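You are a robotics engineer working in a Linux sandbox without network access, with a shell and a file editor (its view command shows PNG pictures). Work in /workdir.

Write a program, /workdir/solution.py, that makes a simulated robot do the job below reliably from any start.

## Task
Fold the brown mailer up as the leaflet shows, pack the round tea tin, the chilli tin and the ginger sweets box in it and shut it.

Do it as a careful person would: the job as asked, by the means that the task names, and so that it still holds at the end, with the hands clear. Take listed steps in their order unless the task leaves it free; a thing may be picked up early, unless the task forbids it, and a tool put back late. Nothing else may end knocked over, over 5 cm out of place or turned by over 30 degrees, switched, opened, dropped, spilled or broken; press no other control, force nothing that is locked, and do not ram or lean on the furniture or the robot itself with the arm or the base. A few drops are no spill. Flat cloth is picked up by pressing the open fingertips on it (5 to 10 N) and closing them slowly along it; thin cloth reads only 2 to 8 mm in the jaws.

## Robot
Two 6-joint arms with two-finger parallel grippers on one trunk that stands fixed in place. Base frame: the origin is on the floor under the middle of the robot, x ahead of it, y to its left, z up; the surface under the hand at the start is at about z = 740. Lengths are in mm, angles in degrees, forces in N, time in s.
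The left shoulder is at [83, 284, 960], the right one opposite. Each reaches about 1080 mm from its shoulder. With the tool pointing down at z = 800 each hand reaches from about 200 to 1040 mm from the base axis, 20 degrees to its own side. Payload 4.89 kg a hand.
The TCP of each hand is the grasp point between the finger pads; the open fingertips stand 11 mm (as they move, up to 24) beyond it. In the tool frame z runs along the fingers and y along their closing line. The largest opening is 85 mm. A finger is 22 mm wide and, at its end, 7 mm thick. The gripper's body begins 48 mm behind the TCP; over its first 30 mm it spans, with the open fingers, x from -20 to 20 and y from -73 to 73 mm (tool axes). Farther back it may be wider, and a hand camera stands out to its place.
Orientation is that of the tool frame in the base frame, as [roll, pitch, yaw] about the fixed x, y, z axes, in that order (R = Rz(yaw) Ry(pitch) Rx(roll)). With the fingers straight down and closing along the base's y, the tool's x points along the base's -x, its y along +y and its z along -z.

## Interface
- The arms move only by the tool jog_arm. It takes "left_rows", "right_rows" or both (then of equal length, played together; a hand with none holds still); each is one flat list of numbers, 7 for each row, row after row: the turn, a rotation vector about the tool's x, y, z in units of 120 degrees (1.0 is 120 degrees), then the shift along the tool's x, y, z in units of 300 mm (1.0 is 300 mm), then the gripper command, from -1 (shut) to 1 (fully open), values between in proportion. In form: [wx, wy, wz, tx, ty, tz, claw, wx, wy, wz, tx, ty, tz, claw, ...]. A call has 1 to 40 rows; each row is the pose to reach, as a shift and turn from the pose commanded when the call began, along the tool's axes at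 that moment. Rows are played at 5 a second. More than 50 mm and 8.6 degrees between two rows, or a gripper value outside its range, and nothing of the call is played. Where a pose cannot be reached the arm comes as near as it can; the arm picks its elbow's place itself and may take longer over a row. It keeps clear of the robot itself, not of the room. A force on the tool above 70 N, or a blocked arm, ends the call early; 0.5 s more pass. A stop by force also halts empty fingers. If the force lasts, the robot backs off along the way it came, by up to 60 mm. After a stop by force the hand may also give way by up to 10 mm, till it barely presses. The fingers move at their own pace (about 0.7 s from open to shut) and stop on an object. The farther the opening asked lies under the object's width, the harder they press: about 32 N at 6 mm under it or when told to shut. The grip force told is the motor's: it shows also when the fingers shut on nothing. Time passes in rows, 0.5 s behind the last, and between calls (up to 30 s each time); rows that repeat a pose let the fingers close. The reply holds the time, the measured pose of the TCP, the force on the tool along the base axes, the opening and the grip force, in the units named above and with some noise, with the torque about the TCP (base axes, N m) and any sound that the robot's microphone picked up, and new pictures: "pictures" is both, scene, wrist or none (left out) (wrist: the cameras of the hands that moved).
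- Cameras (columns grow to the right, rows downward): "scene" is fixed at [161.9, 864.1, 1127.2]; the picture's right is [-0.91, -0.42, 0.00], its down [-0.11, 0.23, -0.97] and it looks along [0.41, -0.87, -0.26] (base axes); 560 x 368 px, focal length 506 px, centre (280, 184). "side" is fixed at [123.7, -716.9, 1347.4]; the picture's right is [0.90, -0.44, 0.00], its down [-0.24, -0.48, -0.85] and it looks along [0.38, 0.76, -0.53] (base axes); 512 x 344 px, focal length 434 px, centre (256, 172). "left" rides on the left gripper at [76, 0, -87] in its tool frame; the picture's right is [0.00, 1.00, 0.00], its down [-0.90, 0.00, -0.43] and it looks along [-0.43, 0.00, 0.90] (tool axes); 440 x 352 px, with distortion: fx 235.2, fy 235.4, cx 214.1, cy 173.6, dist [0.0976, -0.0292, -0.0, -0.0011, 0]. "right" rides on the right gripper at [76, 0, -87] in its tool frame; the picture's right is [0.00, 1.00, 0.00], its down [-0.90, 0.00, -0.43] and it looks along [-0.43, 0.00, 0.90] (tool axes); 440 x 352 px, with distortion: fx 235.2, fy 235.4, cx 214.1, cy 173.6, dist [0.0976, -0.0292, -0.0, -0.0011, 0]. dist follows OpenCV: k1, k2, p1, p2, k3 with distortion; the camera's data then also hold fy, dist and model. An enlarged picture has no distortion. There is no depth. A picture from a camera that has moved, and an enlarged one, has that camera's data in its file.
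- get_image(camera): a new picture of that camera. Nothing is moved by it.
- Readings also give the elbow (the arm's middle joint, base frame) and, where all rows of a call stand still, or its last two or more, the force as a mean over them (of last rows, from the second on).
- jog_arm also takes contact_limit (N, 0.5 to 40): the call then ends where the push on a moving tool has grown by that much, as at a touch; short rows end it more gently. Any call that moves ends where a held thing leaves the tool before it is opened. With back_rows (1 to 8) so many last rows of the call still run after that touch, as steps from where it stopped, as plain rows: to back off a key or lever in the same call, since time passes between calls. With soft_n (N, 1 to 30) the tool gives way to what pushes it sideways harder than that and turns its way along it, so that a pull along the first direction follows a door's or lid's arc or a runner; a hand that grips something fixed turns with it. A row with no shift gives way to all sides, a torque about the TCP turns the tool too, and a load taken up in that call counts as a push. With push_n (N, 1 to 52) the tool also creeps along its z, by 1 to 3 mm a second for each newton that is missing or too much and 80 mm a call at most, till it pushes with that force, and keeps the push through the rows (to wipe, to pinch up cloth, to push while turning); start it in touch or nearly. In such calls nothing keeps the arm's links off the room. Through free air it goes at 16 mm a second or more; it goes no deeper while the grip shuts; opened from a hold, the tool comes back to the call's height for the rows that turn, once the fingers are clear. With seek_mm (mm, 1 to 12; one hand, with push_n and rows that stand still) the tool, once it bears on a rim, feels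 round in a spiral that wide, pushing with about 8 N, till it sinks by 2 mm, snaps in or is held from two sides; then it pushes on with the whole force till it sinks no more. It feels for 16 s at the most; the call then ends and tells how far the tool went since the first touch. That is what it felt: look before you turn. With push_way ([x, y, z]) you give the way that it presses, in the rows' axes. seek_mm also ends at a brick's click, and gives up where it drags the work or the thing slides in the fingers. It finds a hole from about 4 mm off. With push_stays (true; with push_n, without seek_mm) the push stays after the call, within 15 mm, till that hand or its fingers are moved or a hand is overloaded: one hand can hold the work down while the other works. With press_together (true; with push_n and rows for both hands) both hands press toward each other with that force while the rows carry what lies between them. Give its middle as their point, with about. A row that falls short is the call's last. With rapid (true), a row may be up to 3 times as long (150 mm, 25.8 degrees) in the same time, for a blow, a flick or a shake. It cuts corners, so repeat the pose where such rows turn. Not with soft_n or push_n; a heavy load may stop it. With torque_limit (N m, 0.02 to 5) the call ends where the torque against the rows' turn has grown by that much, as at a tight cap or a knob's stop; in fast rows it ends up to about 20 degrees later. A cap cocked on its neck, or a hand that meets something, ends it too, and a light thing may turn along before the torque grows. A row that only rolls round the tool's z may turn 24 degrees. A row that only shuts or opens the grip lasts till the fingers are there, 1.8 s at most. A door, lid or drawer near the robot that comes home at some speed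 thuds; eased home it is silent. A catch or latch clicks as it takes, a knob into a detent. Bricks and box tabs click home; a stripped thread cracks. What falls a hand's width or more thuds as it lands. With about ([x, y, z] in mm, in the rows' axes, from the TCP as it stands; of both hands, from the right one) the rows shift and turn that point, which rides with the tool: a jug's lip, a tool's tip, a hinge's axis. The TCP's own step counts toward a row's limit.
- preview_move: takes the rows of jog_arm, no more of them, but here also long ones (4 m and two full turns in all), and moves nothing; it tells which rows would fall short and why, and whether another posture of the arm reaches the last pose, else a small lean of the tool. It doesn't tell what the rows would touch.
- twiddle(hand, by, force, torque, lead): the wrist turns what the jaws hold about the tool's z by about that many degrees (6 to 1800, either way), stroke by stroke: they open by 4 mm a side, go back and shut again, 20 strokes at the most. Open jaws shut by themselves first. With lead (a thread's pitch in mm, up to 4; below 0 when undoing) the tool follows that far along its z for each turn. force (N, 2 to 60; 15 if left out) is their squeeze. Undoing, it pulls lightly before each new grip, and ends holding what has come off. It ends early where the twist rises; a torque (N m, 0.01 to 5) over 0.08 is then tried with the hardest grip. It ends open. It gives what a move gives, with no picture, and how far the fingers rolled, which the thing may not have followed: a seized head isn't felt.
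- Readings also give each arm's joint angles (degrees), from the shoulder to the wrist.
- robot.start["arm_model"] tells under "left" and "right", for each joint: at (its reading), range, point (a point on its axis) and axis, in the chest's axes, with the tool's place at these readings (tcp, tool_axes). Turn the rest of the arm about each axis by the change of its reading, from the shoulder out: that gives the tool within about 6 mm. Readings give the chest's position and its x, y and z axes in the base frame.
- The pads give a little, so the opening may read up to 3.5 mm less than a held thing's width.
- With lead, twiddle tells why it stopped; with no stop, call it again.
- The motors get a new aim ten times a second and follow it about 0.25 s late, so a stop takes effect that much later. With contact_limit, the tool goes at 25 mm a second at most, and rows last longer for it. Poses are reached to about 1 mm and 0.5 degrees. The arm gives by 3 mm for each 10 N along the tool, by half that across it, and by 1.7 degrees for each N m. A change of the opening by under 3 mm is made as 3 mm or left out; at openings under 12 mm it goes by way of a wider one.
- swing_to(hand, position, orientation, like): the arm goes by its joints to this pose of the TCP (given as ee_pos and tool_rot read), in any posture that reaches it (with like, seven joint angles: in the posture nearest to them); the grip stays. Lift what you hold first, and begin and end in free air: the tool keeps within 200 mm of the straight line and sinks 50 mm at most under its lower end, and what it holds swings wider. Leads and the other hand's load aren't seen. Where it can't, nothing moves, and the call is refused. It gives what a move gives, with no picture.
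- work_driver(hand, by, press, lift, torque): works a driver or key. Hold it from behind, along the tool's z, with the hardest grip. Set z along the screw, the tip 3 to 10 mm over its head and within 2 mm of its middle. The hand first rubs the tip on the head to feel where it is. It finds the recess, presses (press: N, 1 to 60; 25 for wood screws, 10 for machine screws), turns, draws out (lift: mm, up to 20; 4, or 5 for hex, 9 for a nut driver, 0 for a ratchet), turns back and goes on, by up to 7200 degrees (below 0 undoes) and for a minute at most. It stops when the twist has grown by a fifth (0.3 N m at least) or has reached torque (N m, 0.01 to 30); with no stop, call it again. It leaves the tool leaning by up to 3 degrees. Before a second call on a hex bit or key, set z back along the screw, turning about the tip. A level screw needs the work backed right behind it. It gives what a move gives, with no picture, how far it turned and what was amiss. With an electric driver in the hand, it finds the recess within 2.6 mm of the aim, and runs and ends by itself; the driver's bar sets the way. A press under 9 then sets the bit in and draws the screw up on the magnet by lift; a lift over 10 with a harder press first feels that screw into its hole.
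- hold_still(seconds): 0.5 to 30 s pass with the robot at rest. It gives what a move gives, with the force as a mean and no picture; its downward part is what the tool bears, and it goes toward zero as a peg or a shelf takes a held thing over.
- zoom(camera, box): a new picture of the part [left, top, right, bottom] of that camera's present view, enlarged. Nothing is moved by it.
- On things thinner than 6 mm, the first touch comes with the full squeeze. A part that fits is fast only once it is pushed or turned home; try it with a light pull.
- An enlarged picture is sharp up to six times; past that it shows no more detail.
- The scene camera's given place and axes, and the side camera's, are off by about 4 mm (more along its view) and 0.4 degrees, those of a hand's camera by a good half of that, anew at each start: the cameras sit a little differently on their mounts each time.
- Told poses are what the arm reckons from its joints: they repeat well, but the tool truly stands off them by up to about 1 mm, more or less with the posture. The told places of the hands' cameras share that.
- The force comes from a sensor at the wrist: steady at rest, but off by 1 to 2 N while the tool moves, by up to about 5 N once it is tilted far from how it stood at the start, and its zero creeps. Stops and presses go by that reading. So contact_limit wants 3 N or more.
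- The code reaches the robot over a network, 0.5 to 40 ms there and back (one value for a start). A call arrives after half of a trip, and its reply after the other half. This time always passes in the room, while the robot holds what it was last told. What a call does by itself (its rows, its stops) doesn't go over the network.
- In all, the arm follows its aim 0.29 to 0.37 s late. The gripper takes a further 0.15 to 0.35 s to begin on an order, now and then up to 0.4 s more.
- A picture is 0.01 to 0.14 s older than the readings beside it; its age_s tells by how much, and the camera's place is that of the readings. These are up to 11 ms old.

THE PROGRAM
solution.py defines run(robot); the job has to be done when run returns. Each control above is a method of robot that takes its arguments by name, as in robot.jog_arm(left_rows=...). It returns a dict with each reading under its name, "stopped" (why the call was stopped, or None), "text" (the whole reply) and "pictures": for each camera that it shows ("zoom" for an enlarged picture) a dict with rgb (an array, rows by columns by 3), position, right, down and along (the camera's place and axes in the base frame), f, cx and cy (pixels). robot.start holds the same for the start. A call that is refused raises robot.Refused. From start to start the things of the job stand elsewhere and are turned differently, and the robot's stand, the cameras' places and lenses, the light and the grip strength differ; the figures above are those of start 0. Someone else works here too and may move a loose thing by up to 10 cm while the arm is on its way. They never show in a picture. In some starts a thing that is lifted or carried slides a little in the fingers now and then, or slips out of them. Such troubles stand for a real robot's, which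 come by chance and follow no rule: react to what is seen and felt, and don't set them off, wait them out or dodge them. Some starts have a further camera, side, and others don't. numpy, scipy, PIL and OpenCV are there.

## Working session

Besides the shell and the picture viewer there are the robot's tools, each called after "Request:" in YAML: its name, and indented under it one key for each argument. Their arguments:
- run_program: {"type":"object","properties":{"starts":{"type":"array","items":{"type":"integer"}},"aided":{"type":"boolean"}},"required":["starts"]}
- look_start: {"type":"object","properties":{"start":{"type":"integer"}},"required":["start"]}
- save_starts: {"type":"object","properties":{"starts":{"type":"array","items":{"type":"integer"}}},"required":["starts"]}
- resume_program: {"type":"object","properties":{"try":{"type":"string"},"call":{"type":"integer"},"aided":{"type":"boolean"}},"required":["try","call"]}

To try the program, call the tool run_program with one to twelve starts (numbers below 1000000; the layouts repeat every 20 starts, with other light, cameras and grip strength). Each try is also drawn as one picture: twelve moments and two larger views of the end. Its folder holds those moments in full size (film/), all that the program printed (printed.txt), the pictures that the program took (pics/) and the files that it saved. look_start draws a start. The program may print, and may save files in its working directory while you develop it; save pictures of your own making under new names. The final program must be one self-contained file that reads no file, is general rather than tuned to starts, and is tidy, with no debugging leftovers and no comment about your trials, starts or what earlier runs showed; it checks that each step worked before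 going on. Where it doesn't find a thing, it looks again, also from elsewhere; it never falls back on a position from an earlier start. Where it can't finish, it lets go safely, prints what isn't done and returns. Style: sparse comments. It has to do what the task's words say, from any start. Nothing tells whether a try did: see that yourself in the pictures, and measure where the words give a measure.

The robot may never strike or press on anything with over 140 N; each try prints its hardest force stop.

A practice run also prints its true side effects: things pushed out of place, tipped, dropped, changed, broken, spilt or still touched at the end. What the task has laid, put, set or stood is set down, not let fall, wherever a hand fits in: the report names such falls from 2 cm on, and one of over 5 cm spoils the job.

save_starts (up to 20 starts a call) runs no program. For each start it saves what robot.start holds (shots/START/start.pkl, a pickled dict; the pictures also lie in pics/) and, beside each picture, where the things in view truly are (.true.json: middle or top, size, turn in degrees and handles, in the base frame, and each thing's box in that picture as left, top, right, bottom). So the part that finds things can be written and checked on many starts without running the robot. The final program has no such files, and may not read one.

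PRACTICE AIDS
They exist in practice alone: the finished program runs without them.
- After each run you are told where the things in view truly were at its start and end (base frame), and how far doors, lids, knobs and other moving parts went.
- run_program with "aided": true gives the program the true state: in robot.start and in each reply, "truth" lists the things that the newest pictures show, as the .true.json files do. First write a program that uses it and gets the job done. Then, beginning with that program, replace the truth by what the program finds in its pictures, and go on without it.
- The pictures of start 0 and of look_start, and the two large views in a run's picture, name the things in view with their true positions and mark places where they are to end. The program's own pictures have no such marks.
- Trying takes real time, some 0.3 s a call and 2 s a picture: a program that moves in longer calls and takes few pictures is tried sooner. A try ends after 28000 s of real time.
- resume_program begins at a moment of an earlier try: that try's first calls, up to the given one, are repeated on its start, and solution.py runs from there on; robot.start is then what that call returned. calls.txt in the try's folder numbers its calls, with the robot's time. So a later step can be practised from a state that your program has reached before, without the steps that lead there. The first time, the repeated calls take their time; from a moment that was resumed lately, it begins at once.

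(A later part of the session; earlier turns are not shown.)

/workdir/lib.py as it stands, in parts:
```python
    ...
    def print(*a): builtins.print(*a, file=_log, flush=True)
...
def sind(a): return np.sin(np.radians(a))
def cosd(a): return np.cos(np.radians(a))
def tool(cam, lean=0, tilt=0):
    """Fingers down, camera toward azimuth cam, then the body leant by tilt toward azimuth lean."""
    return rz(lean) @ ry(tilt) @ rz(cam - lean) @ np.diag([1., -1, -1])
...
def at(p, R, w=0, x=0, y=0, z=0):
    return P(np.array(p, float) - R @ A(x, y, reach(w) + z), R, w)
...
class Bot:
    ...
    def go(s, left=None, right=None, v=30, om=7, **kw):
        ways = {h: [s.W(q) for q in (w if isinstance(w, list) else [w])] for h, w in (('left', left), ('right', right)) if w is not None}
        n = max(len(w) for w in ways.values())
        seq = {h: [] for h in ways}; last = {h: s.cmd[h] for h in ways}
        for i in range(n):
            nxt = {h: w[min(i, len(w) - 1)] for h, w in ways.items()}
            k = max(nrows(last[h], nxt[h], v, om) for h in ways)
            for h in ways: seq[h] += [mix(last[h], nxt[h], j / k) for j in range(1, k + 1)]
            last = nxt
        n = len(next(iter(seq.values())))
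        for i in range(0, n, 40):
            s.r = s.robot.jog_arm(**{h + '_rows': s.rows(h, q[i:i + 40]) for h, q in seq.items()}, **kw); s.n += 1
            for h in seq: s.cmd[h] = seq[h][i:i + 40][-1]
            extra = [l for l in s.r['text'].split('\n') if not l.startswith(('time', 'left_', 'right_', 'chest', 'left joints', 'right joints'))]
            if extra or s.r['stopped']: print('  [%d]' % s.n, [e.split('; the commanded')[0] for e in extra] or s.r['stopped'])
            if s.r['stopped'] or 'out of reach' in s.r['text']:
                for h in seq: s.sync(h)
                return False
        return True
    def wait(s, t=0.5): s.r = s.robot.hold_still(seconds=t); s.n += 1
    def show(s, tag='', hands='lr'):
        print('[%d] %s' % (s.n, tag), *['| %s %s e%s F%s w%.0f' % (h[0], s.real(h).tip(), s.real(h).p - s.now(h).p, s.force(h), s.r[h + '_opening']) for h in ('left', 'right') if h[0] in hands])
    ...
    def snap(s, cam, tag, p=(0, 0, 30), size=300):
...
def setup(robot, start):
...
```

```bash
cd /workdir; ./L; ./M 4 0.7
```

```text
/workdir/runs/005_start18
[1]  | l [-41.1 25.7 21.3] e[-0.1 0.7 0.0] F[-1.3 0.1 -1.1] w0 | r [50.4 -131.2 11.9] e[0.3 -0.2 -0.1] F[-0.2 -0.5 0.5] w0
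  [2] ['stopped in row 9 (left hand): the force on the tool changed by as much as was asked']
[2] L touch | l [-41.2 26.1 9.3] e[0.0 0.0 0.0] F[-0.6 0.8 -0.2] w0 | r [50.5 -131.2 11.9] e[0.4 -0.2 -0.1] F[-0.2 -0.6 0.6] w0
[3] L press | l [-41.2 26.1 9.2] e[0.0 0.0 2.4] F[-1.1 -0.2 3.5] w0 | r [50.5 -131.3 12.0] e[0.4 -0.3 -0.0] F[-0.0 -0.1 0.4] w0
  [4] ['stopped in row 9 (right hand): the force on the tool changed by as much as was asked']
[4] R touch | l [-41.2 26.0 9.3] e[-0.0 -0.1 2.5] F[-0.8 0.5 -0.2] w0 | r [50.5 -131.5 -0.0] e[0.0 0.0 0.0] F[-0.1 -0.1 0.7] w0
[5]  | l [-41.2 26.0 9.3] e[-0.0 -0.1 2.5] F[-0.9 0.4 -0.2] w0 | r [50.5 -131.5 -0.0] e[0.0 0.0 0.0] F[-0.0 -0.5 0.8] w0
[6]  | l [-41.2 26.0 9.3] e[-0.0 -0.1 2.5] F[-0.3 0.2 0.0] w0 | r [49.8 -130.1 -0.2] e[-0.3 0.9 -0.9] F[-0.1 -0.1 0.3] w0
[7] y -114 | l [-41.3 26.0 9.3] e[-0.1 -0.1 2.5] F[-0.9 0.3 -0.1] w0 | r [50.6 -124.6 -0.1] e[0.5 0.4 -0.8] F[-0.1 -0.2 0.1] w0
[8] y -113 | l [-41.3 26.1 9.3] e[-0.1 0.0 2.5] F[-1.0 0.2 -0.1] w0 | r [50.0 -123.4 0.2] e[-0.1 0.6 -0.5] F[0.1 -0.7 0.6] w0
[9] y -112.3 | l [-41.3 26.1 9.3] e[-0.1 0.0 2.5] F[-0.9 0.4 -0.3] w0 | r [50.0 -123.4 0.2] e[-0.1 -0.1 -0.5] F[-0.3 -0.9 -0.2] w0
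[10] y -111.6 | l [-41.3 26.1 9.3] e[-0.1 0.0 2.5] F[-0.7 0.3 -0.3] w0 | r [50.4 -122.4 -0.1] e[0.3 0.2 -0.8] F[-0.0 -0.5 0.2] w0
   <11 a0> box [0.0 1.0 1.0] yaw -0 tilt 0
[12] a 10 | l [-41.3 26.0 9.3] e[-0.1 -0.1 2.5] F[-0.9 0.1 -0.2] w0 | r [50.1 -121.2 9.5] e[0.0 0.9 -0.4] F[-0.0 -0.2 0.0] w0
   <13 a10> box [0.0 1.0 1.0] yaw -0 tilt 0
[14] a 20 | l [-41.3 26.0 9.3] e[-0.1 -0.1 2.5] F[-0.6 0.1 -0.1] w0 | r [49.9 -118.8 18.1] e[-0.2 0.9 -0.7] F[0.3 0.1 -0.2] w0
   <15 a20> box [0.0 1.0 1.0] yaw -0 tilt 0
[16] a 40 | l [-41.3 26.0 9.3] e[-0.1 -0.1 2.5] F[-1.0 0.3 -0.2] w0 | r [49.9 -109.7 34.0] e[-0.2 0.4 -0.7] F[0.2 -0.3 -0.6] w0
   <17 a40> box [0.0 1.0 1.0] yaw -0 tilt 0
[18] a 60 | l [-41.3 26.0 9.3] e[-0.1 -0.1 2.5] F[-0.7 0.1 0.0] w0 | r [50.3 -95.0 46.6] e[0.2 0.0 0.1] F[0.2 -0.1 0.0] w0
   <19 a60> box [0.0 1.0 1.0] yaw -0 tilt 0
[20]  | l [-41.4 26.0 9.5] e[-0.2 -0.1 2.7] F[-0.9 0.3 -0.4] w0 | r [49.8 -135.9 79.5] e[-0.2 0.1 -0.5] F[-0.6 0.3 0.2] w0
   <21 rel> box [0.0 1.0 1.0] yaw -0 tilt 0
   <23 rel> box [0.0 1.0 1.0] yaw -0 tilt 0
24.950166702270508
```

```bash
cd /workdir; sed -i "s/                for h in seq: s.sync(h)/                for h in s.cmd: s.sync(h)/" lib.py
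cat > exp.py <<'E'
def run(robot):
    b = setup(robot, 18)
    t0 = time.time()
    RL = tool(180, 180, 35); RR = tool(-90)
    H = lambda z: at((-50, 25, z), RL, 0, x=11)
    F = lambda y, z: at((50, y, z), RR, 0, x=-11)
    b.go(left=[H(150), H(15)], right=[F(-120, 150), F(-120, 12)]); b.show()
    b.go(left=H(-3), right=F(-118, 0.7), v=5); b.show()
    for y in (-114, -113, -112.3, -111.6, -111):
        b.go(right=[F(y, 0.7)] * 3); b.show('y %s' % y)
    def arc(a, r=57): return F(-54 - r * cosd(a) - 1.3 * sind(a), 0.7 + r * sind(a) - 5 * sind(a))
    b.snap('side', 'a0', (50, -80, 20), 200)
    for a0, a1 in ((0, 10), (10, 20), (20, 40), (40, 60)):
        b.go(right=[arc(a) for a in np.linspace(a0, a1, 6)] + [arc(a1)] * 2); b.show('a %s' % a1)
        b.snap('side', 'a%d' % a1, (50, -80, 20), 200)
    b.go(right=[F(-120, 45), F(-125, 80)]); b.show()
    b.snap('side', 'rel', (50, -80, 20), 200)
    b.wait(10)
    b.snap('side', 'rel', (50, -80, 20), 200)
    print(time.time() - t0)
E
```

```text
(no output)
```

Request:
run_program:
  starts: [18]
  aided: true

```text
start 18: the program ran to its end; ended at 34 s after 20 calls; force stops 0; side effects: parcel is still touched; picture: runs/006_start18/film.png
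truly, at the start (base frame, mm): brown mailer middle [460.0, -147.0, 741.0], turned -88.0 degrees; round tea tin middle [468.0, 153.0, 751.0], turned 128.0 degrees; brown mailer inside top [464.0, -147.0, 743.0], turned -88.0 degrees; chilli tin middle [572.0, 208.0, 752.0], turned 128.0 degrees; ginger sweets box middle [619.0, 106.0, 750.0], turned -68.0 degrees; brown mailer right back ear middle [546.0, -253.0, 741.0], turned to 0.0 degrees (shut 90.0, open 0.0); brown mailer right lid wing middle [629.0, -240.0, 741.0], turned to 0.0 degrees (shut 90.0, open 0.0); brown mailer right outer wall middle [464.0, -265.0, 741.0], turned to -0.0 degrees (shut 90.0, open 0.0); brown mailer right wall top middle [465.0, -298.0, 741.0], turned to 0.0 degrees (shut 90.0, open 0.0); brown mailer right inner wall middle [467.0, -330.0, 741.0], turned to 0.0 degrees (shut 90.0, open 0.0); brown mailer back wall middle [543.0, -144.0, 741.0], turned to -0.0 degrees (shut 90.0, open 0.0); brown mailer lid middle [625.0, -141.0, 741.0], turned to -0.0 degrees (shut 90.0, open 0.0); brown mailer right front ear middle [382.0, -259.0, 741.0], turned to -0.0 degrees (shut 90.0, open 0.0); brown mailer tuck flap middle [703.0, -138.0, 741.0], turned to -0.0 degrees (shut 90.0, open 0.0); brown mailer front wall middle [377.0, -150.0, 741.0], turned to 0.0 degrees (shut 90.0, open 0.0); mailer leaflet middle [864.0, -226.0, 873.0], turned -85.0 degrees
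truly, at the end (base frame, mm): brown mailer middle [461.0, -148.0, 741.0], turned -87.0 degrees; round tea tin middle [468.0, 153.0, 751.0], turned 128.0 degrees; brown mailer inside top [465.0, -148.0, 743.0], turned -87.0 degrees; chilli tin middle [572.0, 208.0, 752.0], turned 128.0 degrees; ginger sweets box middle [619.0, 106.0, 750.0], turned -68.0 degrees; brown mailer left outer wall middle [456.0, -30.0, 741.0], turned to 0.0 degrees (shut 90.0, open 0.0); brown mailer left back ear middle [538.0, -36.0, 742.0], turned to 0.0 degrees (shut 90.0, open 0.0); brown mailer back wall middle [544.0, -144.0, 741.0], turned to 0.0 degrees (shut 90.0, open 0.0); brown mailer left wall top middle [454.0, 3.0, 742.0], turned to -0.0 degrees (shut 90.0, open 0.0); brown mailer left front ear middle [374.0, -43.0, 742.0], turned to 0.0 degrees (shut 90.0, open 0.0); brown mailer front wall middle [378.0, -151.0, 742.0], turned to 1.2 degrees (shut 90.0, open 0.0); brown mailer right front ear middle [384.0, -260.0, 742.0], turned to -0.0 degrees (shut 90.0, open 0.0); brown mailer left inner wall middle [453.0, 35.0, 742.0], turned to -0.0 degrees (shut 90.0, open 0.0); brown mailer left lid wing middle [622.0, -42.0, 741.0], turned to 0.0 degrees (shut 90.0, open 0.0); brown mailer lid middle [626.0, -141.0, 742.0], turned to -0.0 degrees (shut 90.0, open 0.0); brown mailer right back ear middle [548.0, -253.0, 742.0], turned to 0.0 degrees (shut 90.0, open 0.0)
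truly, parts that move: brown mailer right back ear turns from 90 (shut) to 0 (open) degrees: 0 at the start, 0 to 0 on the way, 0 at the end; brown mailer right lid wing turns from 90 (shut) to 0 (open) degrees: 0 at the start, 0 to 0 on the way, 0 at the end; brown mailer right outer wall turns from 90 (shut) to 0 (open) degrees: -0 at the start, -0 to -0 on the way, 0 at the end; brown mailer right wall top turns from 90 (shut) to 0 (open) degrees: 0 at the start, 0 to 0 on the way, 0 at the end; brown mailer right inner wall turns from 90 (shut) to 0 (open) degrees: 0 at the start, 0 to 0 on the way, 0 at the end; brown mailer back wall turns from 90 (shut) to 0 (open) degrees: -0 at the start, -0 to -0 on the way, 0 at the end; brown mailer lid turns from 90 (shut) to 0 (open) degrees: -0 at the start, -0 to -0 on the way, -0 at the end; brown mailer right front ear turns from 90 (shut) to 0 (open) degrees: -0 at the start, -0 to -0 on the way, -0 at the end
```

```bash
cd /workdir; ./L; ./M 4 0.7
```

```text
/workdir/runs/006_start18
[1]  | l [-41.0 25.4 20.9] e[-0.0 0.4 -0.4] F[-0.9 -0.2 -1.0] w0 | r [50.4 -131.1 12.2] e[0.3 -0.1 0.2] F[-0.3 -0.5 0.5] w0
[2]  | l [-40.9 25.9 9.0] e[0.0 0.8 5.6] F[-2.1 -1.9 12.7] w0 | r [49.9 -129.4 0.5] e[-0.2 -0.4 -0.2] F[0.2 0.6 0.3] w0
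[3] y -114 | l [-40.9 25.9 9.0] e[0.0 0.8 5.6] F[-2.4 -1.7 12.3] w0 | r [50.1 -125.1 0.6] e[0.0 -0.1 -0.1] F[-0.3 -0.3 0.4] w0
[4] y -113 | l [-40.9 26.0 9.0] e[0.0 0.9 5.6] F[-2.1 -1.6 12.7] w0 | r [50.2 -124.4 0.5] e[0.1 -0.4 -0.2] F[-0.2 -0.5 0.6] w0
[5] y -112.3 | l [-40.9 26.0 9.0] e[0.0 0.9 5.6] F[-2.1 -1.5 12.2] w0 | r [49.8 -123.7 0.6] e[-0.2 -0.3 -0.1] F[0.2 -3.0 0.7] w0
[6] y -111.6 | l [-40.9 26.1 9.0] e[0.0 1.0 5.6] F[-1.9 -1.2 12.5] w0 | r [50.3 -123.1 0.7] e[0.2 -0.5 -0.0] F[-0.3 -2.4 0.2] w0
[7] y -111 | l [-40.9 26.3 9.0] e[0.0 1.2 5.6] F[-2.2 -0.8 12.0] w0 | r [50.2 -122.9 0.8] e[0.1 -0.8 0.1] F[1.0 -3.2 0.4] w0
   <8 a0> box [1.0 1.0 1.0] yaw -0 tilt 0
[9] a 10 | l [-40.9 26.4 9.0] e[0.0 1.3 5.6] F[-2.2 -0.3 12.0] w0 | r [50.0 -121.2 9.8] e[-0.1 0.1 0.0] F[-0.0 -0.3 -0.1] w0
   <10 a10> box [1.0 1.0 1.0] yaw 1 tilt 0, front 1
[11] a 20 | l [-40.9 26.4 9.0] e[0.0 1.3 5.6] F[-1.9 -0.3 11.9] w0 | r [49.9 -118.9 18.7] e[-0.2 0.1 0.2] F[0.4 -0.0 -0.5] w0
   <12 a20> box [1.0 1.0 1.0] yaw 1 tilt 0, front 1
[13] a 40 | l [-40.9 26.4 9.0] e[0.0 1.3 5.6] F[-1.9 -0.4 12.1] w0 | r [50.0 -109.6 34.3] e[-0.1 -0.1 0.1] F[0.2 -0.1 0.3] w0
   <14 a40> box [1.0 1.0 1.0] yaw 1 tilt 0, front 1
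[15] a 60 | l [-40.8 26.4 8.9] e[0.0 1.3 5.5] F[-1.3 0.2 12.5] w0 | r [50.0 -95.2 46.1] e[-0.1 -0.6 0.3] F[-0.2 -0.4 0.0] w0
   <16 a60> box [1.0 1.0 1.0] yaw 1 tilt 0, front 1
[17]  | l [-40.8 26.4 8.9] e[0.0 1.3 5.5] F[-1.0 0.6 12.1] w0 | r [50.1 -136.1 80.5] e[0.1 -0.1 0.5] F[0.3 -0.3 -0.7] w0
   <18 rel> box [1.0 1.0 1.0] yaw 1 tilt 0, front 1
   <20 rel> box [1.0 1.0 1.0] yaw 1 tilt 0, front 1
22.047541618347168
```

```bash
cd /workdir; cat > exp.py <<'E'
def run(robot):
    b = setup(robot, 18)
    t0 = time.time()
    RL = tool(90, 90, 20); RR = tool(-90)
    H = lambda z: at((5, 40, z), RL, 85, x=11)
    F = lambda y, z: at((35, y, z), RR, 0, x=-11)
    b.go(left=P((-200, 50, 200), tool(180), 85))
    b.go(left=[H(150), H(15)], right=[F(-120, 150), F(-120, 12)]); b.show()
    b.go(left=H(-3), right=F(-118, 0.7), v=5); b.show()
    for y in (-113, -112, -111):
        b.go(right=[F(y, 0.7)] * 3); b.show('y %s' % y)
    def arc(a, r=57): return F(-54 - r * cosd(a) - 1.3 * sind(a), 0.7 + r * sind(a) - 5 * sind(a))
    b.snap('side', 'a0', (50, -80, 20), 200)
    for a0, a1 in ((0, 3), (3, 10), (10, 20), (20, 40), (40, 60)):
        b.go(right=[arc(a) for a in np.linspace(a0, a1, 6)] + [arc(a1)] * 2); b.show('a %s' % a1)
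        b.snap('side', 'a%d' % a1, (50, -80, 20), 200)
    b.go(right=[F(-120, 45), F(-125, 80)]); b.show()
    b.snap('side', 'rel', (50, -80, 20), 200)
    b.wait(10)
    b.snap('side', 'rel', (50, -80, 20), 200)
    print(time.time() - t0)
E
```

```text
(no output)
```

Request:
run_program:
  starts: [18]
  aided: true

```text
start 18: the program ran to its end; ended at 37 s after 21 calls; force stops 0; side effects: parcel is still touched; picture: runs/007_start18/film.png
truly, at the start (base frame, mm): brown mailer middle [460.0, -147.0, 741.0], turned -88.0 degrees; round tea tin middle [468.0, 153.0, 751.0], turned 128.0 degrees; brown mailer inside top [464.0, -147.0, 743.0], turned -88.0 degrees; chilli tin middle [572.0, 208.0, 752.0], turned 128.0 degrees; ginger sweets box middle [619.0, 106.0, 750.0], turned -68.0 degrees; brown mailer right back ear middle [546.0, -253.0, 741.0], turned to 0.0 degrees (shut 90.0, open 0.0); brown mailer right lid wing middle [629.0, -240.0, 741.0], turned to 0.0 degrees (shut 90.0, open 0.0); brown mailer right outer wall middle [464.0, -265.0, 741.0], turned to -0.0 degrees (shut 90.0, open 0.0); brown mailer right wall top middle [465.0, -298.0, 741.0], turned to 0.0 degrees (shut 90.0, open 0.0); brown mailer right inner wall middle [467.0, -330.0, 741.0], turned to 0.0 degrees (shut 90.0, open 0.0); brown mailer back wall middle [543.0, -144.0, 741.0], turned to -0.0 degrees (shut 90.0, open 0.0); brown mailer lid middle [625.0, -141.0, 741.0], turned to -0.0 degrees (shut 90.0, open 0.0); brown mailer right front ear middle [382.0, -259.0, 741.0], turned to -0.0 degrees (shut 90.0, open 0.0); brown mailer tuck flap middle [703.0, -138.0, 741.0], turned to -0.0 degrees (shut 90.0, open 0.0); brown mailer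 front wall middle [377.0, -150.0, 741.0], turned to 0.0 degrees (shut 90.0, open 0.0); mailer leaflet middle [864.0, -226.0, 873.0], turned -85.0 degrees
truly, at the end (base frame, mm): brown mailer middle [461.0, -148.0, 741.0], turned -88.0 degrees; round tea tin middle [468.0, 153.0, 751.0], turned 128.0 degrees; brown mailer inside top [465.0, -148.0, 743.0], turned -88.0 degrees; chilli tin middle [572.0, 208.0, 752.0], turned 128.0 degrees; ginger sweets box middle [619.0, 106.0, 750.0], turned -68.0 degrees; brown mailer back wall middle [545.0, -145.0, 742.0], turned to 0.1 degrees (shut 90.0, open 0.0); brown mailer right back ear middle [547.0, -253.0, 742.0], turned to 0.0 degrees (shut 90.0, open 0.0); brown mailer front wall middle [378.0, -151.0, 742.0], turned to 0.7 degrees (shut 90.0, open 0.0); brown mailer right outer wall middle [466.0, -266.0, 742.0], turned to 0.0 degrees (shut 90.0, open 0.0); brown mailer left back ear middle [539.0, -36.0, 742.0], turned to 0.0 degrees (shut 90.0, open 0.0); brown mailer left outer wall middle [456.0, -30.0, 742.0], turned to 0.0 degrees (shut 90.0, open 0.0); brown mailer lid middle [626.0, -141.0, 742.0], turned to -0.0 degrees (shut 90.0, open 0.0); brown mailer right front ear middle [383.0, -260.0, 742.0], turned to -0.0 degrees (shut 90.0, open 0.0); brown mailer right wall top middle [467.0, -299.0, 742.0], turned to -0.0 degrees (shut 90.0, open 0.0); brown mailer left wall top middle [455.0, 3.0, 742.0], turned to -0.0 degrees (shut 90.0, open 0.0); brown mailer right lid wing middle [631.0, -240.0, 742.0], turned to -0.0 degrees (shut 90.0, open 0.0)
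truly, parts that move: brown mailer right back ear turns from 90 (shut) to 0 (open) degrees: 0 at the start, 0 to 0 on the way, 0 at the end; brown mailer right lid wing turns from 90 (shut) to 0 (open) degrees: 0 at the start, 0 to 0 on the way, -0 at the end; brown mailer right outer wall turns from 90 (shut) to 0 (open) degrees: -0 at the start, -0 to -0 on the way, 0 at the end; brown mailer right wall top turns from 90 (shut) to 0 (open) degrees: 0 at the start, 0 to 0 on the way, -0 at the end; brown mailer right inner wall turns from 90 (shut) to 0 (open) degrees: 0 at the start, 0 to 0 on the way, 0 at the end; brown mailer back wall turns from 90 (shut) to 0 (open) degrees: -0 at the start, -0 to 0.1 on the way, 0.1 at the end; brown mailer lid turns from 90 (shut) to 0 (open) degrees: -0 at the start, -0 to -0 on the way, -0 at the end; brown mailer right front ear turns from 90 (shut) to 0 (open) degrees: -0 at the start, -0 to -0 on the way, -0 at the end
```

```bash
cd /workdir; ./L; ./M 4 0.7
```

```text
/workdir/runs/007_start18
[2]  | l [4.9 29.8 19.0] e[-0.1 0.1 0.1] F[0.3 -0.7 -0.5] w85 | r [34.9 -131.4 11.7] e[-0.0 -0.4 -0.3] F[0.4 -0.2 0.7] w0
[3]  | l [5.2 30.1 6.8] e[0.2 0.3 5.9] F[-3.2 -4.4 13.6] w86 | r [34.8 -129.0 1.0] e[-0.1 0.0 0.3] F[-0.2 -0.1 0.6] w0
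[4] y -113 | l [5.2 30.1 6.8] e[0.2 0.3 5.9] F[-3.3 -4.2 13.1] w86 | r [34.4 -124.4 1.3] e[-0.5 -0.4 0.6] F[-0.2 0.1 0.1] w0
[5] y -112 | l [5.4 30.4 6.8] e[0.4 0.6 5.9] F[-2.4 -3.2 13.1] w86 | r [35.2 -123.5 0.3] e[0.3 -0.5 -0.4] F[-0.1 -2.0 0.6] w0
[6] y -111 | l [5.4 30.7 6.8] e[0.4 0.9 5.9] F[-2.0 -2.5 12.9] w86 | r [35.0 -123.2 0.3] e[0.1 -1.1 -0.4] F[0.9 -3.0 0.8] w0
   <7 a0> box [1.0 -0.0 1.0] yaw -0 tilt 0
[8] a 3 | l [5.5 31.0 6.8] e[0.5 1.2 5.9] F[-1.7 -2.1 12.4] w86 | r [35.1 -122.9 3.0] e[0.2 -0.8 -0.5] F[0.8 -3.3 -0.4] w0
   <9 a3> box [1.0 1.0 1.0] yaw -0 tilt 0, front 2
[10] a 10 | l [5.6 31.2 6.8] e[0.6 1.4 5.9] F[-1.4 -1.1 12.6] w86 | r [34.8 -121.1 9.4] e[-0.2 0.3 -0.4] F[-0.3 -0.5 0.0] w0
   <11 a10> box [1.0 1.0 1.0] yaw -0 tilt 0, front 1
[12] a 20 | l [5.6 31.2 6.8] e[0.6 1.4 5.9] F[-1.4 -1.1 12.7] w86 | r [34.6 -119.0 18.2] e[-0.3 0.0 -0.3] F[0.2 -0.1 -0.2] w0
   <13 a20> box [1.0 1.0 1.0] yaw -0 tilt 0, front 1
[14] a 40 | l [5.6 31.2 6.8] e[0.6 1.4 5.9] F[-1.4 -1.1 12.4] w86 | r [34.9 -109.3 34.1] e[-0.0 0.2 -0.1] F[0.1 -0.1 -0.1] w0
   <15 a40> box [1.0 1.0 1.0] yaw -0 tilt 0, front 1
[16] a 60 | l [5.6 31.2 6.8] e[0.6 1.4 5.9] F[-1.2 -1.3 12.6] w86 | r [34.9 -94.7 46.0] e[0.0 -0.0 0.2] F[-0.3 -0.4 -0.3] w0
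   <17 a60> box [1.0 1.0 1.0] yaw -0 tilt 0, front 1
[18]  | l [5.6 31.2 6.8] e[0.6 1.4 5.9] F[-1.6 -0.4 11.7] w86 | r [35.2 -136.5 79.7] e[0.3 -0.5 -0.3] F[-0.2 0.1 -0.5] w0
   <19 rel> box [1.0 1.0 1.0] yaw -0 tilt 0, front 1
   <21 rel> box [1.0 1.0 1.0] yaw -0 tilt 0, front 1
25.063108444213867
```

```bash
cd /workdir; cat > exp.py <<'E'
def run(robot):
    b = setup(robot, 18)
    t0 = time.time()
    RL = tool(90, 90, 20); RR = tool(-90)
    H = lambda z: at((5, 40, z), RL, 85, x=11)
    F = lambda y, z: at((35, y, z), RR, 0, x=-11)
    b.go(left=P((-200, 50, 200), tool(180), 85))
    b.go(left=[H(150), H(15)], right=[F(-120, 150), F(-120, 12)]); b.show()
    b.go(left=H(-6), right=F(-118, 0.3), v=5); b.show()
    def arc(a, r=54): return F(-54 - r * cosd(a) - 1.3 * sind(a), 0.3 + r * sind(a) - 5 * sind(a))
    b.go(right=[arc(0)] * 2, v=3); b.show()
    def rel(tag):
        q = b.now('right')
        b.go(right=[F(-122, max(q.tip()[2], 1))]); b.show('rel', 'r')
        b.snap('side', tag, (50, -80, 20), 200)
    for a0, a1 in ((0, 15), (15, 30), (30, 45), (45, 60)):
        b.go(right=[arc(a) for a in np.linspace(a0, a1, 6)] + [arc(a1)] * 2); b.show('a %s' % a1)
        b.snap('side', 'a%d' % a1, (50, -80, 20), 200)
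    b.go(right=[F(-120, 45), F(-125, 80)]); b.show()
    b.snap('side', 'rel', (50, -80, 20), 200)
    b.wait(10)
    b.snap('side', 'rel', (50, -80, 20), 200)
    print(time.time() - t0)
E
```

```text
(no output)
```

Request:
run_program:
  starts: [18]
  aided: true

```text
start 18: the program ran to its end; ended at 33 s after 16 calls; force stops 0; side effects: parcel is still touched; picture: runs/008_start18/film.png
truly, at the start (base frame, mm): brown mailer middle [460.0, -147.0, 741.0], turned -88.0 degrees; round tea tin middle [468.0, 153.0, 751.0], turned 128.0 degrees; brown mailer inside top [464.0, -147.0, 743.0], turned -88.0 degrees; chilli tin middle [572.0, 208.0, 752.0], turned 128.0 degrees; ginger sweets box middle [619.0, 106.0, 750.0], turned -68.0 degrees; brown mailer right back ear middle [546.0, -253.0, 741.0], turned to 0.0 degrees (shut 90.0, open 0.0); brown mailer right lid wing middle [629.0, -240.0, 741.0], turned to 0.0 degrees (shut 90.0, open 0.0); brown mailer right outer wall middle [464.0, -265.0, 741.0], turned to -0.0 degrees (shut 90.0, open 0.0); brown mailer right wall top middle [465.0, -298.0, 741.0], turned to 0.0 degrees (shut 90.0, open 0.0); brown mailer right inner wall middle [467.0, -330.0, 741.0], turned to 0.0 degrees (shut 90.0, open 0.0); brown mailer back wall middle [543.0, -144.0, 741.0], turned to -0.0 degrees (shut 90.0, open 0.0); brown mailer lid middle [625.0, -141.0, 741.0], turned to -0.0 degrees (shut 90.0, open 0.0); brown mailer right front ear middle [382.0, -259.0, 741.0], turned to -0.0 degrees (shut 90.0, open 0.0); brown mailer tuck flap middle [703.0, -138.0, 741.0], turned to -0.0 degrees (shut 90.0, open 0.0); brown mailer front wall middle [377.0, -150.0, 741.0], turned to 0.0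 degrees (shut 90.0, open 0.0); mailer leaflet middle [864.0, -226.0, 873.0], turned -85.0 degrees
truly, at the end (base frame, mm): brown mailer middle [464.0, -148.0, 741.0], turned -88.0 degrees; round tea tin middle [468.0, 153.0, 751.0], turned 128.0 degrees; brown mailer inside top [468.0, -148.0, 743.0], turned -88.0 degrees; chilli tin middle [572.0, 208.0, 752.0], turned 128.0 degrees; ginger sweets box middle [619.0, 106.0, 750.0], turned -68.0 degrees; brown mailer back wall middle [547.0, -144.0, 742.0], turned to 0.2 degrees (shut 90.0, open 0.0); brown mailer right back ear middle [550.0, -253.0, 742.0], turned to 0.0 degrees (shut 90.0, open 0.0); brown mailer front wall middle [381.0, -151.0, 745.0], turned to 7.6 degrees (shut 90.0, open 0.0); brown mailer right outer wall middle [469.0, -266.0, 742.0], turned to 0.4 degrees (shut 90.0, open 0.0); brown mailer left back ear middle [541.0, -36.0, 742.0], turned to 0.0 degrees (shut 90.0, open 0.0); brown mailer left outer wall middle [458.0, -30.0, 742.0], turned to 0.4 degrees (shut 90.0, open 0.0); brown mailer lid middle [629.0, -141.0, 742.0], turned to -0.0 degrees (shut 90.0, open 0.0); brown mailer right front ear middle [386.0, -260.0, 745.0], turned to 0.0 degrees (shut 90.0, open 0.0); brown mailer right wall top middle [470.0, -299.0, 742.0], turned to -0.0 degrees (shut 90.0, open 0.0); brown mailer left wall top middle [457.0, 3.0, 742.0], turned to -0.0 degrees (shut 90.0, open 0.0); brown mailer left front ear middle [377.0, -43.0, 745.0], turned to 0.0 degrees (shut 90.0, open 0.0)
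truly, parts that move: brown mailer right back ear turns from 90 (shut) to 0 (open) degrees: 0 at the start, 0 to 0 on the way, 0 at the end; brown mailer right lid wing turns from 90 (shut) to 0 (open) degrees: 0 at the start, 0 to 0 on the way, 0 at the end; brown mailer right outer wall turns from 90 (shut) to 0 (open) degrees: -0 at the start, -0 to 0.4 on the way, 0.4 at the end; brown mailer right wall top turns from 90 (shut) to 0 (open) degrees: 0 at the start, 0 to 0 on the way, -0 at the end; brown mailer right inner wall turns from 90 (shut) to 0 (open) degrees: 0 at the start, 0 to 0 on the way, 0 at the end; brown mailer back wall turns from 90 (shut) to 0 (open) degrees: -0 at the start, -0 to 3.3 on the way, 0.2 at the end; brown mailer lid turns from 90 (shut) to 0 (open) degrees: -0 at the start, -0 to -0 on the way, -0 at the end; brown mailer right front ear turns from 90 (shut) to 0 (open) degrees: -0 at the start, -0 to -0 on the way, 0 at the end
```

```bash
cd /workdir; ./L; ./M 4 0.7
```

```text
/workdir/runs/008_start18
[2]  | l [4.9 29.8 19.0] e[-0.1 0.1 0.1] F[0.3 -0.7 -0.5] w85 | r [34.9 -131.4 11.7] e[-0.0 -0.4 -0.3] F[0.4 -0.2 0.7] w0
[3]  | l [5.2 30.1 6.6] e[0.2 0.3 8.7] F[-3.9 -6.2 20.4] w86 | r [35.0 -129.2 0.4] e[0.0 -0.2 0.1] F[-0.4 0.0 0.4] w0
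[4]  | l [5.7 31.7 6.9] e[0.7 1.9 9.0] F[-1.5 -1.4 18.0] w86 | r [35.3 -121.8 0.3] e[0.3 -2.6 -0.0] F[-0.0 -6.6 1.9] w0
[5] a 15 | l [5.7 32.0 7.1] e[0.7 2.2 9.2] F[-1.1 -0.7 19.5] w86 | r [35.4 -120.6 11.6] e[0.4 -2.9 -1.4] F[1.7 -6.9 -1.9] w0
   <6 a15> box [1.1 2.0 2.0] yaw -0 tilt 1, back 1, front 8
[7] a 30 | l [6.0 33.8 7.3] e[1.0 4.0 9.4] F[-1.1 3.8 19.2] w86 | r [35.8 -116.9 23.3] e[0.8 -4.1 -1.5] F[1.2 -11.9 -1.0] w0
   <8 a30> box [1.1 4.0 5.0] yaw 1 tilt 3, back 3, front 14
[9] a 45 | l [5.7 34.1 6.5] e[0.7 4.3 8.6] F[-1.1 4.2 18.0] w86 | r [34.9 -104.4 34.7] e[-0.0 -0.3 -0.3] F[-0.3 -0.5 0.3] w0
   <10 a45> box [1.1 4.0 1.0] yaw 1 tilt 0, front 8
[11] a 60 | l [5.7 34.0 6.5] e[0.7 4.2 8.6] F[-1.1 4.2 17.9] w86 | r [35.1 -93.3 42.8] e[0.2 -0.1 0.0] F[-0.2 -0.7 0.0] w0
   <12 a60> box [1.1 4.0 1.0] yaw 1 tilt 0, front 8
[13]  | l [5.7 33.9 6.5] e[0.7 4.1 8.6] F[-1.4 4.6 17.5] w86 | r [34.7 -136.3 79.8] e[-0.2 -0.3 -0.2] F[-0.3 -0.2 -0.1] w0
   <14 rel> box [1.1 4.0 1.0] yaw 1 tilt 0, front 8
   <16 rel> box [1.1 4.0 1.0] yaw -0 tilt 0, front 8
22.343467235565186
```

```bash
cd /workdir; cat > exp.py <<'E'
def run(robot):
    b = setup(robot, 18)
    t0 = time.time()
    RL = tool(90, 90, 25)
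    H = lambda z: at((5, -5, z), RL, 85, x=11)
    F = lambda y, z, t=0: at((35, y, z), tool(0, -90, t), 0, y=-6.5)
    print(tool(0), F(0,0).tip())
    b.go(left=P((-200, 50, 200), tool(180), 85))
    b.go(left=[H(150), H(15)], right=[F(-120, 150), F(-120, 12)]); b.show()
    b.go(left=H(-6), right=F(-118, 0.3), v=5); b.show()
    def arc(a, r=55): return F(-54 - r * cosd(a), 0.3 + r * sind(a))
    b.go(right=[arc(0)] * 2, v=3); b.show()
    for a0, a1 in ((0, 12), (12, 24)):
        b.go(right=[arc(a) for a in np.linspace(a0, a1, 6)] + [arc(a1)] * 2); b.show('a %s' % a1)
        b.snap('side', 'a%d' % a1, (50, -80, 20), 200)
    b.go(right=[F(-125, 22)]); b.show()
    b.snap('side', 'rel', (50, -80, 20), 200)
    def push(a, r=50):
        t = np.clip(np.interp(a, [30, 80], [35, 0]), 0, 35)
        return F(-54 - r * cosd(a) - 1.5 * sind(a), max(1.5 + r * sind(a) - 1.5 * cosd(a), 1 + 13 * sind(t)), t)
    b.go(right=[F(-125, 12, 35), push(0, 62), push(8, 55)], v=10)
    a0 = 8
    for a1 in (45, 70, 90, 105, 120, 130):
        b.go(right=[push(a) for a in np.arange(a0, a1, 6)] + [push(a1)] * 3); b.show('a %s' % a1)
        b.snap('side', 'a%d' % a1, (50, -80, 20), 200)
        a0 = max(a1 - 45, 10)
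        b.go(right=[push(a) for a in np.arange(a1, a0, -8)] + [push(a0)]); b.show('back', 'r')
        b.snap('side', 'rel', (50, -80, 20), 200)
    b.wait(20)
    b.snap('side', 'rel', (50, -80, 20), 200)
    print(time.time() - t0)
E
```

```text
(no output)
```

Request:
run_program:
  starts: [18]
  aided: true

```text
start 18: the program ran to its end; ended at 72 s after 37 calls; force stops 0; side effects: parcel is still touched; picture: runs/009_start18/film.png
truly, at the start (base frame, mm): brown mailer middle [460.0, -147.0, 741.0], turned -88.0 degrees; round tea tin middle [468.0, 153.0, 751.0], turned 128.0 degrees; brown mailer inside top [464.0, -147.0, 743.0], turned -88.0 degrees; chilli tin middle [572.0, 208.0, 752.0], turned 128.0 degrees; ginger sweets box middle [619.0, 106.0, 750.0], turned -68.0 degrees; brown mailer right back ear middle [546.0, -253.0, 741.0], turned to 0.0 degrees (shut 90.0, open 0.0); brown mailer right lid wing middle [629.0, -240.0, 741.0], turned to 0.0 degrees (shut 90.0, open 0.0); brown mailer right outer wall middle [464.0, -265.0, 741.0], turned to -0.0 degrees (shut 90.0, open 0.0); brown mailer right wall top middle [465.0, -298.0, 741.0], turned to 0.0 degrees (shut 90.0, open 0.0); brown mailer right inner wall middle [467.0, -330.0, 741.0], turned to 0.0 degrees (shut 90.0, open 0.0); brown mailer back wall middle [543.0, -144.0, 741.0], turned to -0.0 degrees (shut 90.0, open 0.0); brown mailer lid middle [625.0, -141.0, 741.0], turned to -0.0 degrees (shut 90.0, open 0.0); brown mailer right front ear middle [382.0, -259.0, 741.0], turned to -0.0 degrees (shut 90.0, open 0.0); brown mailer tuck flap middle [703.0, -138.0, 741.0], turned to -0.0 degrees (shut 90.0, open 0.0); brown mailer front wall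 middle [377.0, -150.0, 741.0], turned to 0.0 degrees (shut 90.0, open 0.0); mailer leaflet middle [864.0, -226.0, 873.0], turned -85.0 degrees
truly, at the end (base frame, mm): brown mailer middle [462.0, -148.0, 741.0], turned -88.0 degrees; round tea tin middle [468.0, 153.0, 751.0], turned 128.0 degrees; brown mailer inside top [466.0, -148.0, 743.0], turned -88.0 degrees; chilli tin middle [572.0, 208.0, 752.0], turned 128.0 degrees; ginger sweets box middle [619.0, 106.0, 750.0], turned -68.0 degrees; brown mailer front wall middle [379.0, -151.0, 742.0], turned to 0.1 degrees (shut 90.0, open 0.0); brown mailer back wall middle [546.0, -144.0, 741.0], turned to 0.0 degrees (shut 90.0, open 0.0); brown mailer right front ear middle [385.0, -260.0, 742.0], turned to 0.0 degrees (shut 90.0, open 0.0); brown mailer right outer wall middle [467.0, -266.0, 742.0], turned to 0.3 degrees (shut 90.0, open 0.0); brown mailer left outer wall middle [457.0, -30.0, 741.0], turned to 0.0 degrees (shut 90.0, open 0.0); brown mailer left front ear middle [375.0, -43.0, 742.0], turned to 0.0 degrees (shut 90.0, open 0.0); brown mailer right back ear middle [549.0, -253.0, 742.0], turned to 0.0 degrees (shut 90.0, open 0.0); brown mailer right wall top middle [469.0, -298.0, 742.0], turned to -0.0 degrees (shut 90.0, open 0.0); brown mailer left back ear middle [540.0, -36.0, 742.0], turned to 0.0 degrees (shut 90.0, open 0.0); brown mailer left wall top middle [456.0, 3.0, 742.0], turned to -0.0 degrees (shut 90.0, open 0.0); brown mailer lid middle [628.0, -141.0, 741.0], turned to -0.0 degrees (shut 90.0, open 0.0)
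truly, parts that move: brown mailer right back ear turns from 90 (shut) to 0 (open) degrees: 0 at the start, 0 to 0 on the way, 0 at the end; brown mailer right lid wing turns from 90 (shut) to 0 (open) degrees: 0 at the start, 0 to 0 on the way, 0 at the end; brown mailer right outer wall turns from 90 (shut) to 0 (open) degrees: -0 at the start, -0 to 0.4 on the way, 0.3 at the end; brown mailer right wall top turns from 90 (shut) to 0 (open) degrees: 0 at the start, 0 to 0 on the way, -0 at the end; brown mailer right inner wall turns from 90 (shut) to 0 (open) degrees: 0 at the start, 0 to 0 on the way, -0 at the end; brown mailer back wall turns from 90 (shut) to 0 (open) degrees: -0 at the start, -0 to -0 on the way, 0 at the end; brown mailer lid turns from 90 (shut) to 0 (open) degrees: -0 at the start, -0 to -0 on the way, -0 at the end; brown mailer right front ear turns from 90 (shut) to 0 (open) degrees: -0 at the start, -0 to -0 on the way, 0 at the end
```

```bash
cd /workdir; ./L; ./M 4 0.7
```

```text
/workdir/runs/009_start18
[[1.0 0.0 0.0]
 [0.0 -1.0 0.0]
 [0.0 0.0 -1.0]] [35.0 -6.5 0.0]
[2]  | l [5.2 -14.8 19.9] e[0.1 0.1 0.2] F[0.4 -1.2 -0.9] w85 | r [35.3 -127.0 12.1] e[0.3 -0.5 0.1] F[0.3 0.2 0.8] w0
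[3]  | l [5.2 -14.5 7.5] e[0.2 0.3 8.7] F[-3.8 -6.5 21.3] w86 | r [35.2 -124.5 0.8] e[0.2 -0.1 0.5] F[-0.2 0.1 0.4] w0
[4]  | l [5.8 -13.8 7.5] e[0.8 1.0 8.7] F[-3.0 -3.9 20.8] w86 | r [35.2 -117.4 0.2] e[0.2 -1.8 -0.1] F[1.1 -4.9 0.5] w0
[5] a 12 | l [5.9 -13.6 7.5] e[0.9 1.2 8.7] F[-2.2 -3.5 21.4] w86 | r [34.8 -114.4 11.9] e[-0.2 -0.2 0.1] F[0.3 -0.0 -0.2] w0
   <6 a12> box [1.0 1.0 1.0] yaw -0 tilt 0
[7] a 24 | l [5.9 -13.6 7.5] e[0.9 1.2 8.7] F[-2.2 -3.4 21.3] w86 | r [35.1 -111.4 22.6] e[0.1 -0.7 -0.1] F[-0.0 -0.2 -0.4] w0
   <8 a24> box [1.0 1.0 1.0] yaw -0 tilt 0
[9]  | l [5.9 -13.5 7.5] e[0.9 1.3 8.7] F[-2.8 -3.3 21.3] w86 | r [35.2 -131.4 21.9] e[0.2 0.0 -0.1] F[0.1 0.3 0.0] w0
   <10 rel> box [1.0 1.0 1.0] yaw -0 tilt 0
  [11] ["right hand out of reach, approached as far as the arm can: row 5 (row 5: the arm would meet the robot's body; short by 6.0 mm and 10.0 degrees)"]
[12] a 45 | l [6.0 -13.5 7.5] e[0.1 -0.0 0.0] F[-2.2 -3.4 21.2] w86 | r [35.0 -96.1 33.4] e[-0.0 0.1 0.2] F[0.5 -1.5 -1.1] w0
   <13 a45> box [1.0 1.0 1.0] yaw -0 tilt 0
[14] back | r [34.8 -108.5 5.5] e[-0.3 0.3 0.5] F[1.2 -1.7 -1.4] w0
   <15 rel> box [1.0 1.0 1.0] yaw -0 tilt 0
[16] a 70 | l [6.0 -13.4 7.5] e[0.1 0.1 0.0] F[-1.8 -3.2 21.6] w86 | r [34.9 -79.1 47.6] e[-0.1 -0.2 0.4] F[0.3 -0.4 -0.6] w0
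   <17 a70> box [1.0 1.0 1.0] yaw -0 tilt 0
[18] back | r [34.7 -104.9 18.2] e[-0.4 0.4 0.7] F[0.9 -1.1 -1.7] w0
   <19 rel> box [1.0 1.0 1.0] yaw -0 tilt 0
[20] a 90 | l [6.0 -13.4 7.5] e[0.1 0.1 0.0] F[-1.9 -3.3 21.1] w86 | r [35.0 -62.1 51.5] e[0.1 -0.1 -0.0] F[0.4 -0.6 -0.3] w0
   <21 a90> box [1.0 1.0 1.0] yaw -0 tilt 0
[22] back | r [34.8 -96.4 33.7] e[-0.3 -0.1 0.5] F[1.0 -0.7 -1.0] w0
   <23 rel> box [1.0 1.0 1.0] yaw -0 tilt 0
[24] a 105 | l [5.7 -13.1 7.5] e[-0.2 0.5 0.0] F[-2.7 -2.5 21.1] w86 | r [34.9 -49.6 50.5] e[-0.1 -0.6 0.3] F[0.8 -2.2 -0.1] w0
   <25 a105> box [1.0 1.0 1.0] yaw -0 tilt 0
[26] back | r [34.7 -86.9 43.0] e[-0.4 -0.3 0.5] F[0.1 -0.7 -0.3] w0
   <27 rel> box [1.0 1.0 1.0] yaw -0 tilt 0
[28] a 120 | l [5.3 -12.6 7.8] e[-0.6 1.4 0.1] F[-1.3 4.7 19.0] w86 | r [34.4 -39.5 47.9] e[-0.5 -3.5 2.3] F[1.1 -14.2 6.4] w0
   <29 a120> box [1.0 1.0 1.0] yaw -0 tilt 0
[30] back | r [35.2 -74.6 49.2] e[0.1 0.4 0.2] F[0.1 0.2 0.0] w0
   <31 rel> box [1.0 1.0 1.0] yaw -0 tilt 0
[32] a 130 | l [5.3 -11.7 8.0] e[-0.7 2.6 0.1] F[0.8 8.9 17.3] w86 | r [34.2 -32.3 45.3] e[-0.6 -4.3 4.5] F[0.4 -21.0 12.6] w0
   <33 a130> box [1.1 2.0 1.0] yaw 1 tilt 0
[34] back | r [34.7 -66.2 51.9] e[-0.2 0.0 0.7] F[0.4 0.6 -0.1] w0
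   <35 rel> box [1.1 2.0 1.0] yaw 1 tilt 0
   <37 rel> box [1.1 2.0 1.0] yaw -0 tilt 0
43.17946147918701
```

```bash
cd /workdir; cat > exp.py <<'E'
def run(robot):
    b = setup(robot, 18)
    t0 = time.time()
    RL = tool(90, 90, 25)
    H = lambda z: at((5, 0, z), RL, 85, x=11)
    F1 = lambda y, z: at((35, y, z), tool(0), 0, y=-6.5)
    F2 = lambda y, z: at((35, y, z), tool(-90), 0, x=-11)
    F3 = lambda y, z: at((35, y, z), tool(0, -90, 12), 50, y=25)
    b.go(left=P((-200, 50, 200), tool(180), 85))
    b.go(left=[H(150), H(15)], right=[F1(-120, 150), F1(-120, 12)])
    b.go(left=H(-8), v=5); b.show()
    for nm, F in (('outer', F1), ('side', F2), ('inner', F3)):
        b.go(right=[F(-125, 20)] * 3 + [F(-118, 0.3)], v=10)
        b.go(right=[F(-107, 0.3)] * 3, v=3); b.show(nm)
        for z in (1.3, 2.3, 3.3, 5, 8, 12):
            b.go(right=[F(-54 - np.sqrt(53**2 - z * z), z)] * 3); b.show('z %s' % z, 'r')
        b.snap('side', nm, (50, -80, 20), 200)
        b.go(right=[F(-125, 20)]); b.snap('side', nm, (50, -80, 20), 200)
        b.go(right=[F2(-105, 40), F2(-100, 12)]); b.go(right=F2(-100, 1), v=5); b.go(right=F2(-125, 30))
    print(time.time() - t0)
E
```

```text
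(no output)
```

Request:
run_program:
  starts: [18]
  aided: true

```text
start 18: the program ran to its end; ended at 63 s after 45 calls; force stops 0; side effects: parcel is still touched; picture: runs/010_start18/film.png
truly, at the start (base frame, mm): brown mailer middle [460.0, -147.0, 741.0], turned -88.0 degrees; round tea tin middle [468.0, 153.0, 751.0], turned 128.0 degrees; brown mailer inside top [464.0, -147.0, 743.0], turned -88.0 degrees; chilli tin middle [572.0, 208.0, 752.0], turned 128.0 degrees; ginger sweets box middle [619.0, 106.0, 750.0], turned -68.0 degrees; brown mailer right back ear middle [546.0, -253.0, 741.0], turned to 0.0 degrees (shut 90.0, open 0.0); brown mailer right lid wing middle [629.0, -240.0, 741.0], turned to 0.0 degrees (shut 90.0, open 0.0); brown mailer right outer wall middle [464.0, -265.0, 741.0], turned to -0.0 degrees (shut 90.0, open 0.0); brown mailer right wall top middle [465.0, -298.0, 741.0], turned to 0.0 degrees (shut 90.0, open 0.0); brown mailer right inner wall middle [467.0, -330.0, 741.0], turned to 0.0 degrees (shut 90.0, open 0.0); brown mailer back wall middle [543.0, -144.0, 741.0], turned to -0.0 degrees (shut 90.0, open 0.0); brown mailer lid middle [625.0, -141.0, 741.0], turned to -0.0 degrees (shut 90.0, open 0.0); brown mailer right front ear middle [382.0, -259.0, 741.0], turned to -0.0 degrees (shut 90.0, open 0.0); brown mailer tuck flap middle [703.0, -138.0, 741.0], turned to -0.0 degrees (shut 90.0, open 0.0); brown mailer front wall middle [377.0, -150.0, 741.0], turned to 0.0 degrees (shut 90.0, open 0.0); mailer leaflet middle [864.0, -226.0, 873.0], turned -85.0 degrees
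truly, at the end (base frame, mm): brown mailer middle [463.0, -148.0, 741.0], turned -87.0 degrees; round tea tin middle [468.0, 153.0, 751.0], turned 128.0 degrees; brown mailer inside top [467.0, -148.0, 743.0], turned -87.0 degrees; chilli tin middle [572.0, 208.0, 752.0], turned 128.0 degrees; ginger sweets box middle [619.0, 106.0, 750.0], turned -68.0 degrees; brown mailer front wall middle [379.0, -152.0, 741.0], turned to 0.0 degrees (shut 90.0, open 0.0); brown mailer back wall middle [546.0, -144.0, 741.0], turned to 0.0 degrees (shut 90.0, open 0.0); brown mailer right front ear middle [386.0, -260.0, 742.0], turned to 0.1 degrees (shut 90.0, open 0.0); brown mailer right outer wall middle [468.0, -266.0, 742.0], turned to 0.2 degrees (shut 90.0, open 0.0); brown mailer left outer wall middle [457.0, -30.0, 742.0], turned to 0.4 degrees (shut 90.0, open 0.0); brown mailer right back ear middle [550.0, -253.0, 742.0], turned to 0.1 degrees (shut 90.0, open 0.0); brown mailer left front ear middle [376.0, -43.0, 742.0], turned to 0.0 degrees (shut 90.0, open 0.0); brown mailer left back ear middle [540.0, -36.0, 742.0], turned to 0.0 degrees (shut 90.0, open 0.0); brown mailer right wall top middle [469.0, -299.0, 742.0], turned to -0.0 degrees (shut 90.0, open 0.0); brown mailer left wall top middle [456.0, 3.0, 742.0], turned to -0.0 degrees (shut 90.0, open 0.0); brown mailer lid middle [628.0, -140.0, 742.0], turned to -0.0 degrees (shut 90.0, open 0.0)
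truly, parts that move: brown mailer right back ear turns from 90 (shut) to 0 (open) degrees: 0 at the start, 0 to 0.1 on the way, 0.1 at the end; brown mailer right lid wing turns from 90 (shut) to 0 (open) degrees: 0 at the start, 0 to 0 on the way, 0 at the end; brown mailer right outer wall turns from 90 (shut) to 0 (open) degrees: -0 at the start, -0 to 0.2 on the way, 0.2 at the end; brown mailer right wall top turns from 90 (shut) to 0 (open) degrees: 0 at the start, 0 to 0 on the way, -0 at the end; brown mailer right inner wall turns from 90 (shut) to 0 (open) degrees: 0 at the start, 0 to 0 on the way, 0 at the end; brown mailer back wall turns from 90 (shut) to 0 (open) degrees: -0 at the start, -0 to -0 on the way, 0 at the end; brown mailer lid turns from 90 (shut) to 0 (open) degrees: -0 at the start, -0 to -0 on the way, -0 at the end; brown mailer right front ear turns from 90 (shut) to 0 (open) degrees: -0 at the start, -0 to 0.1 on the way, 0.1 at the end
```

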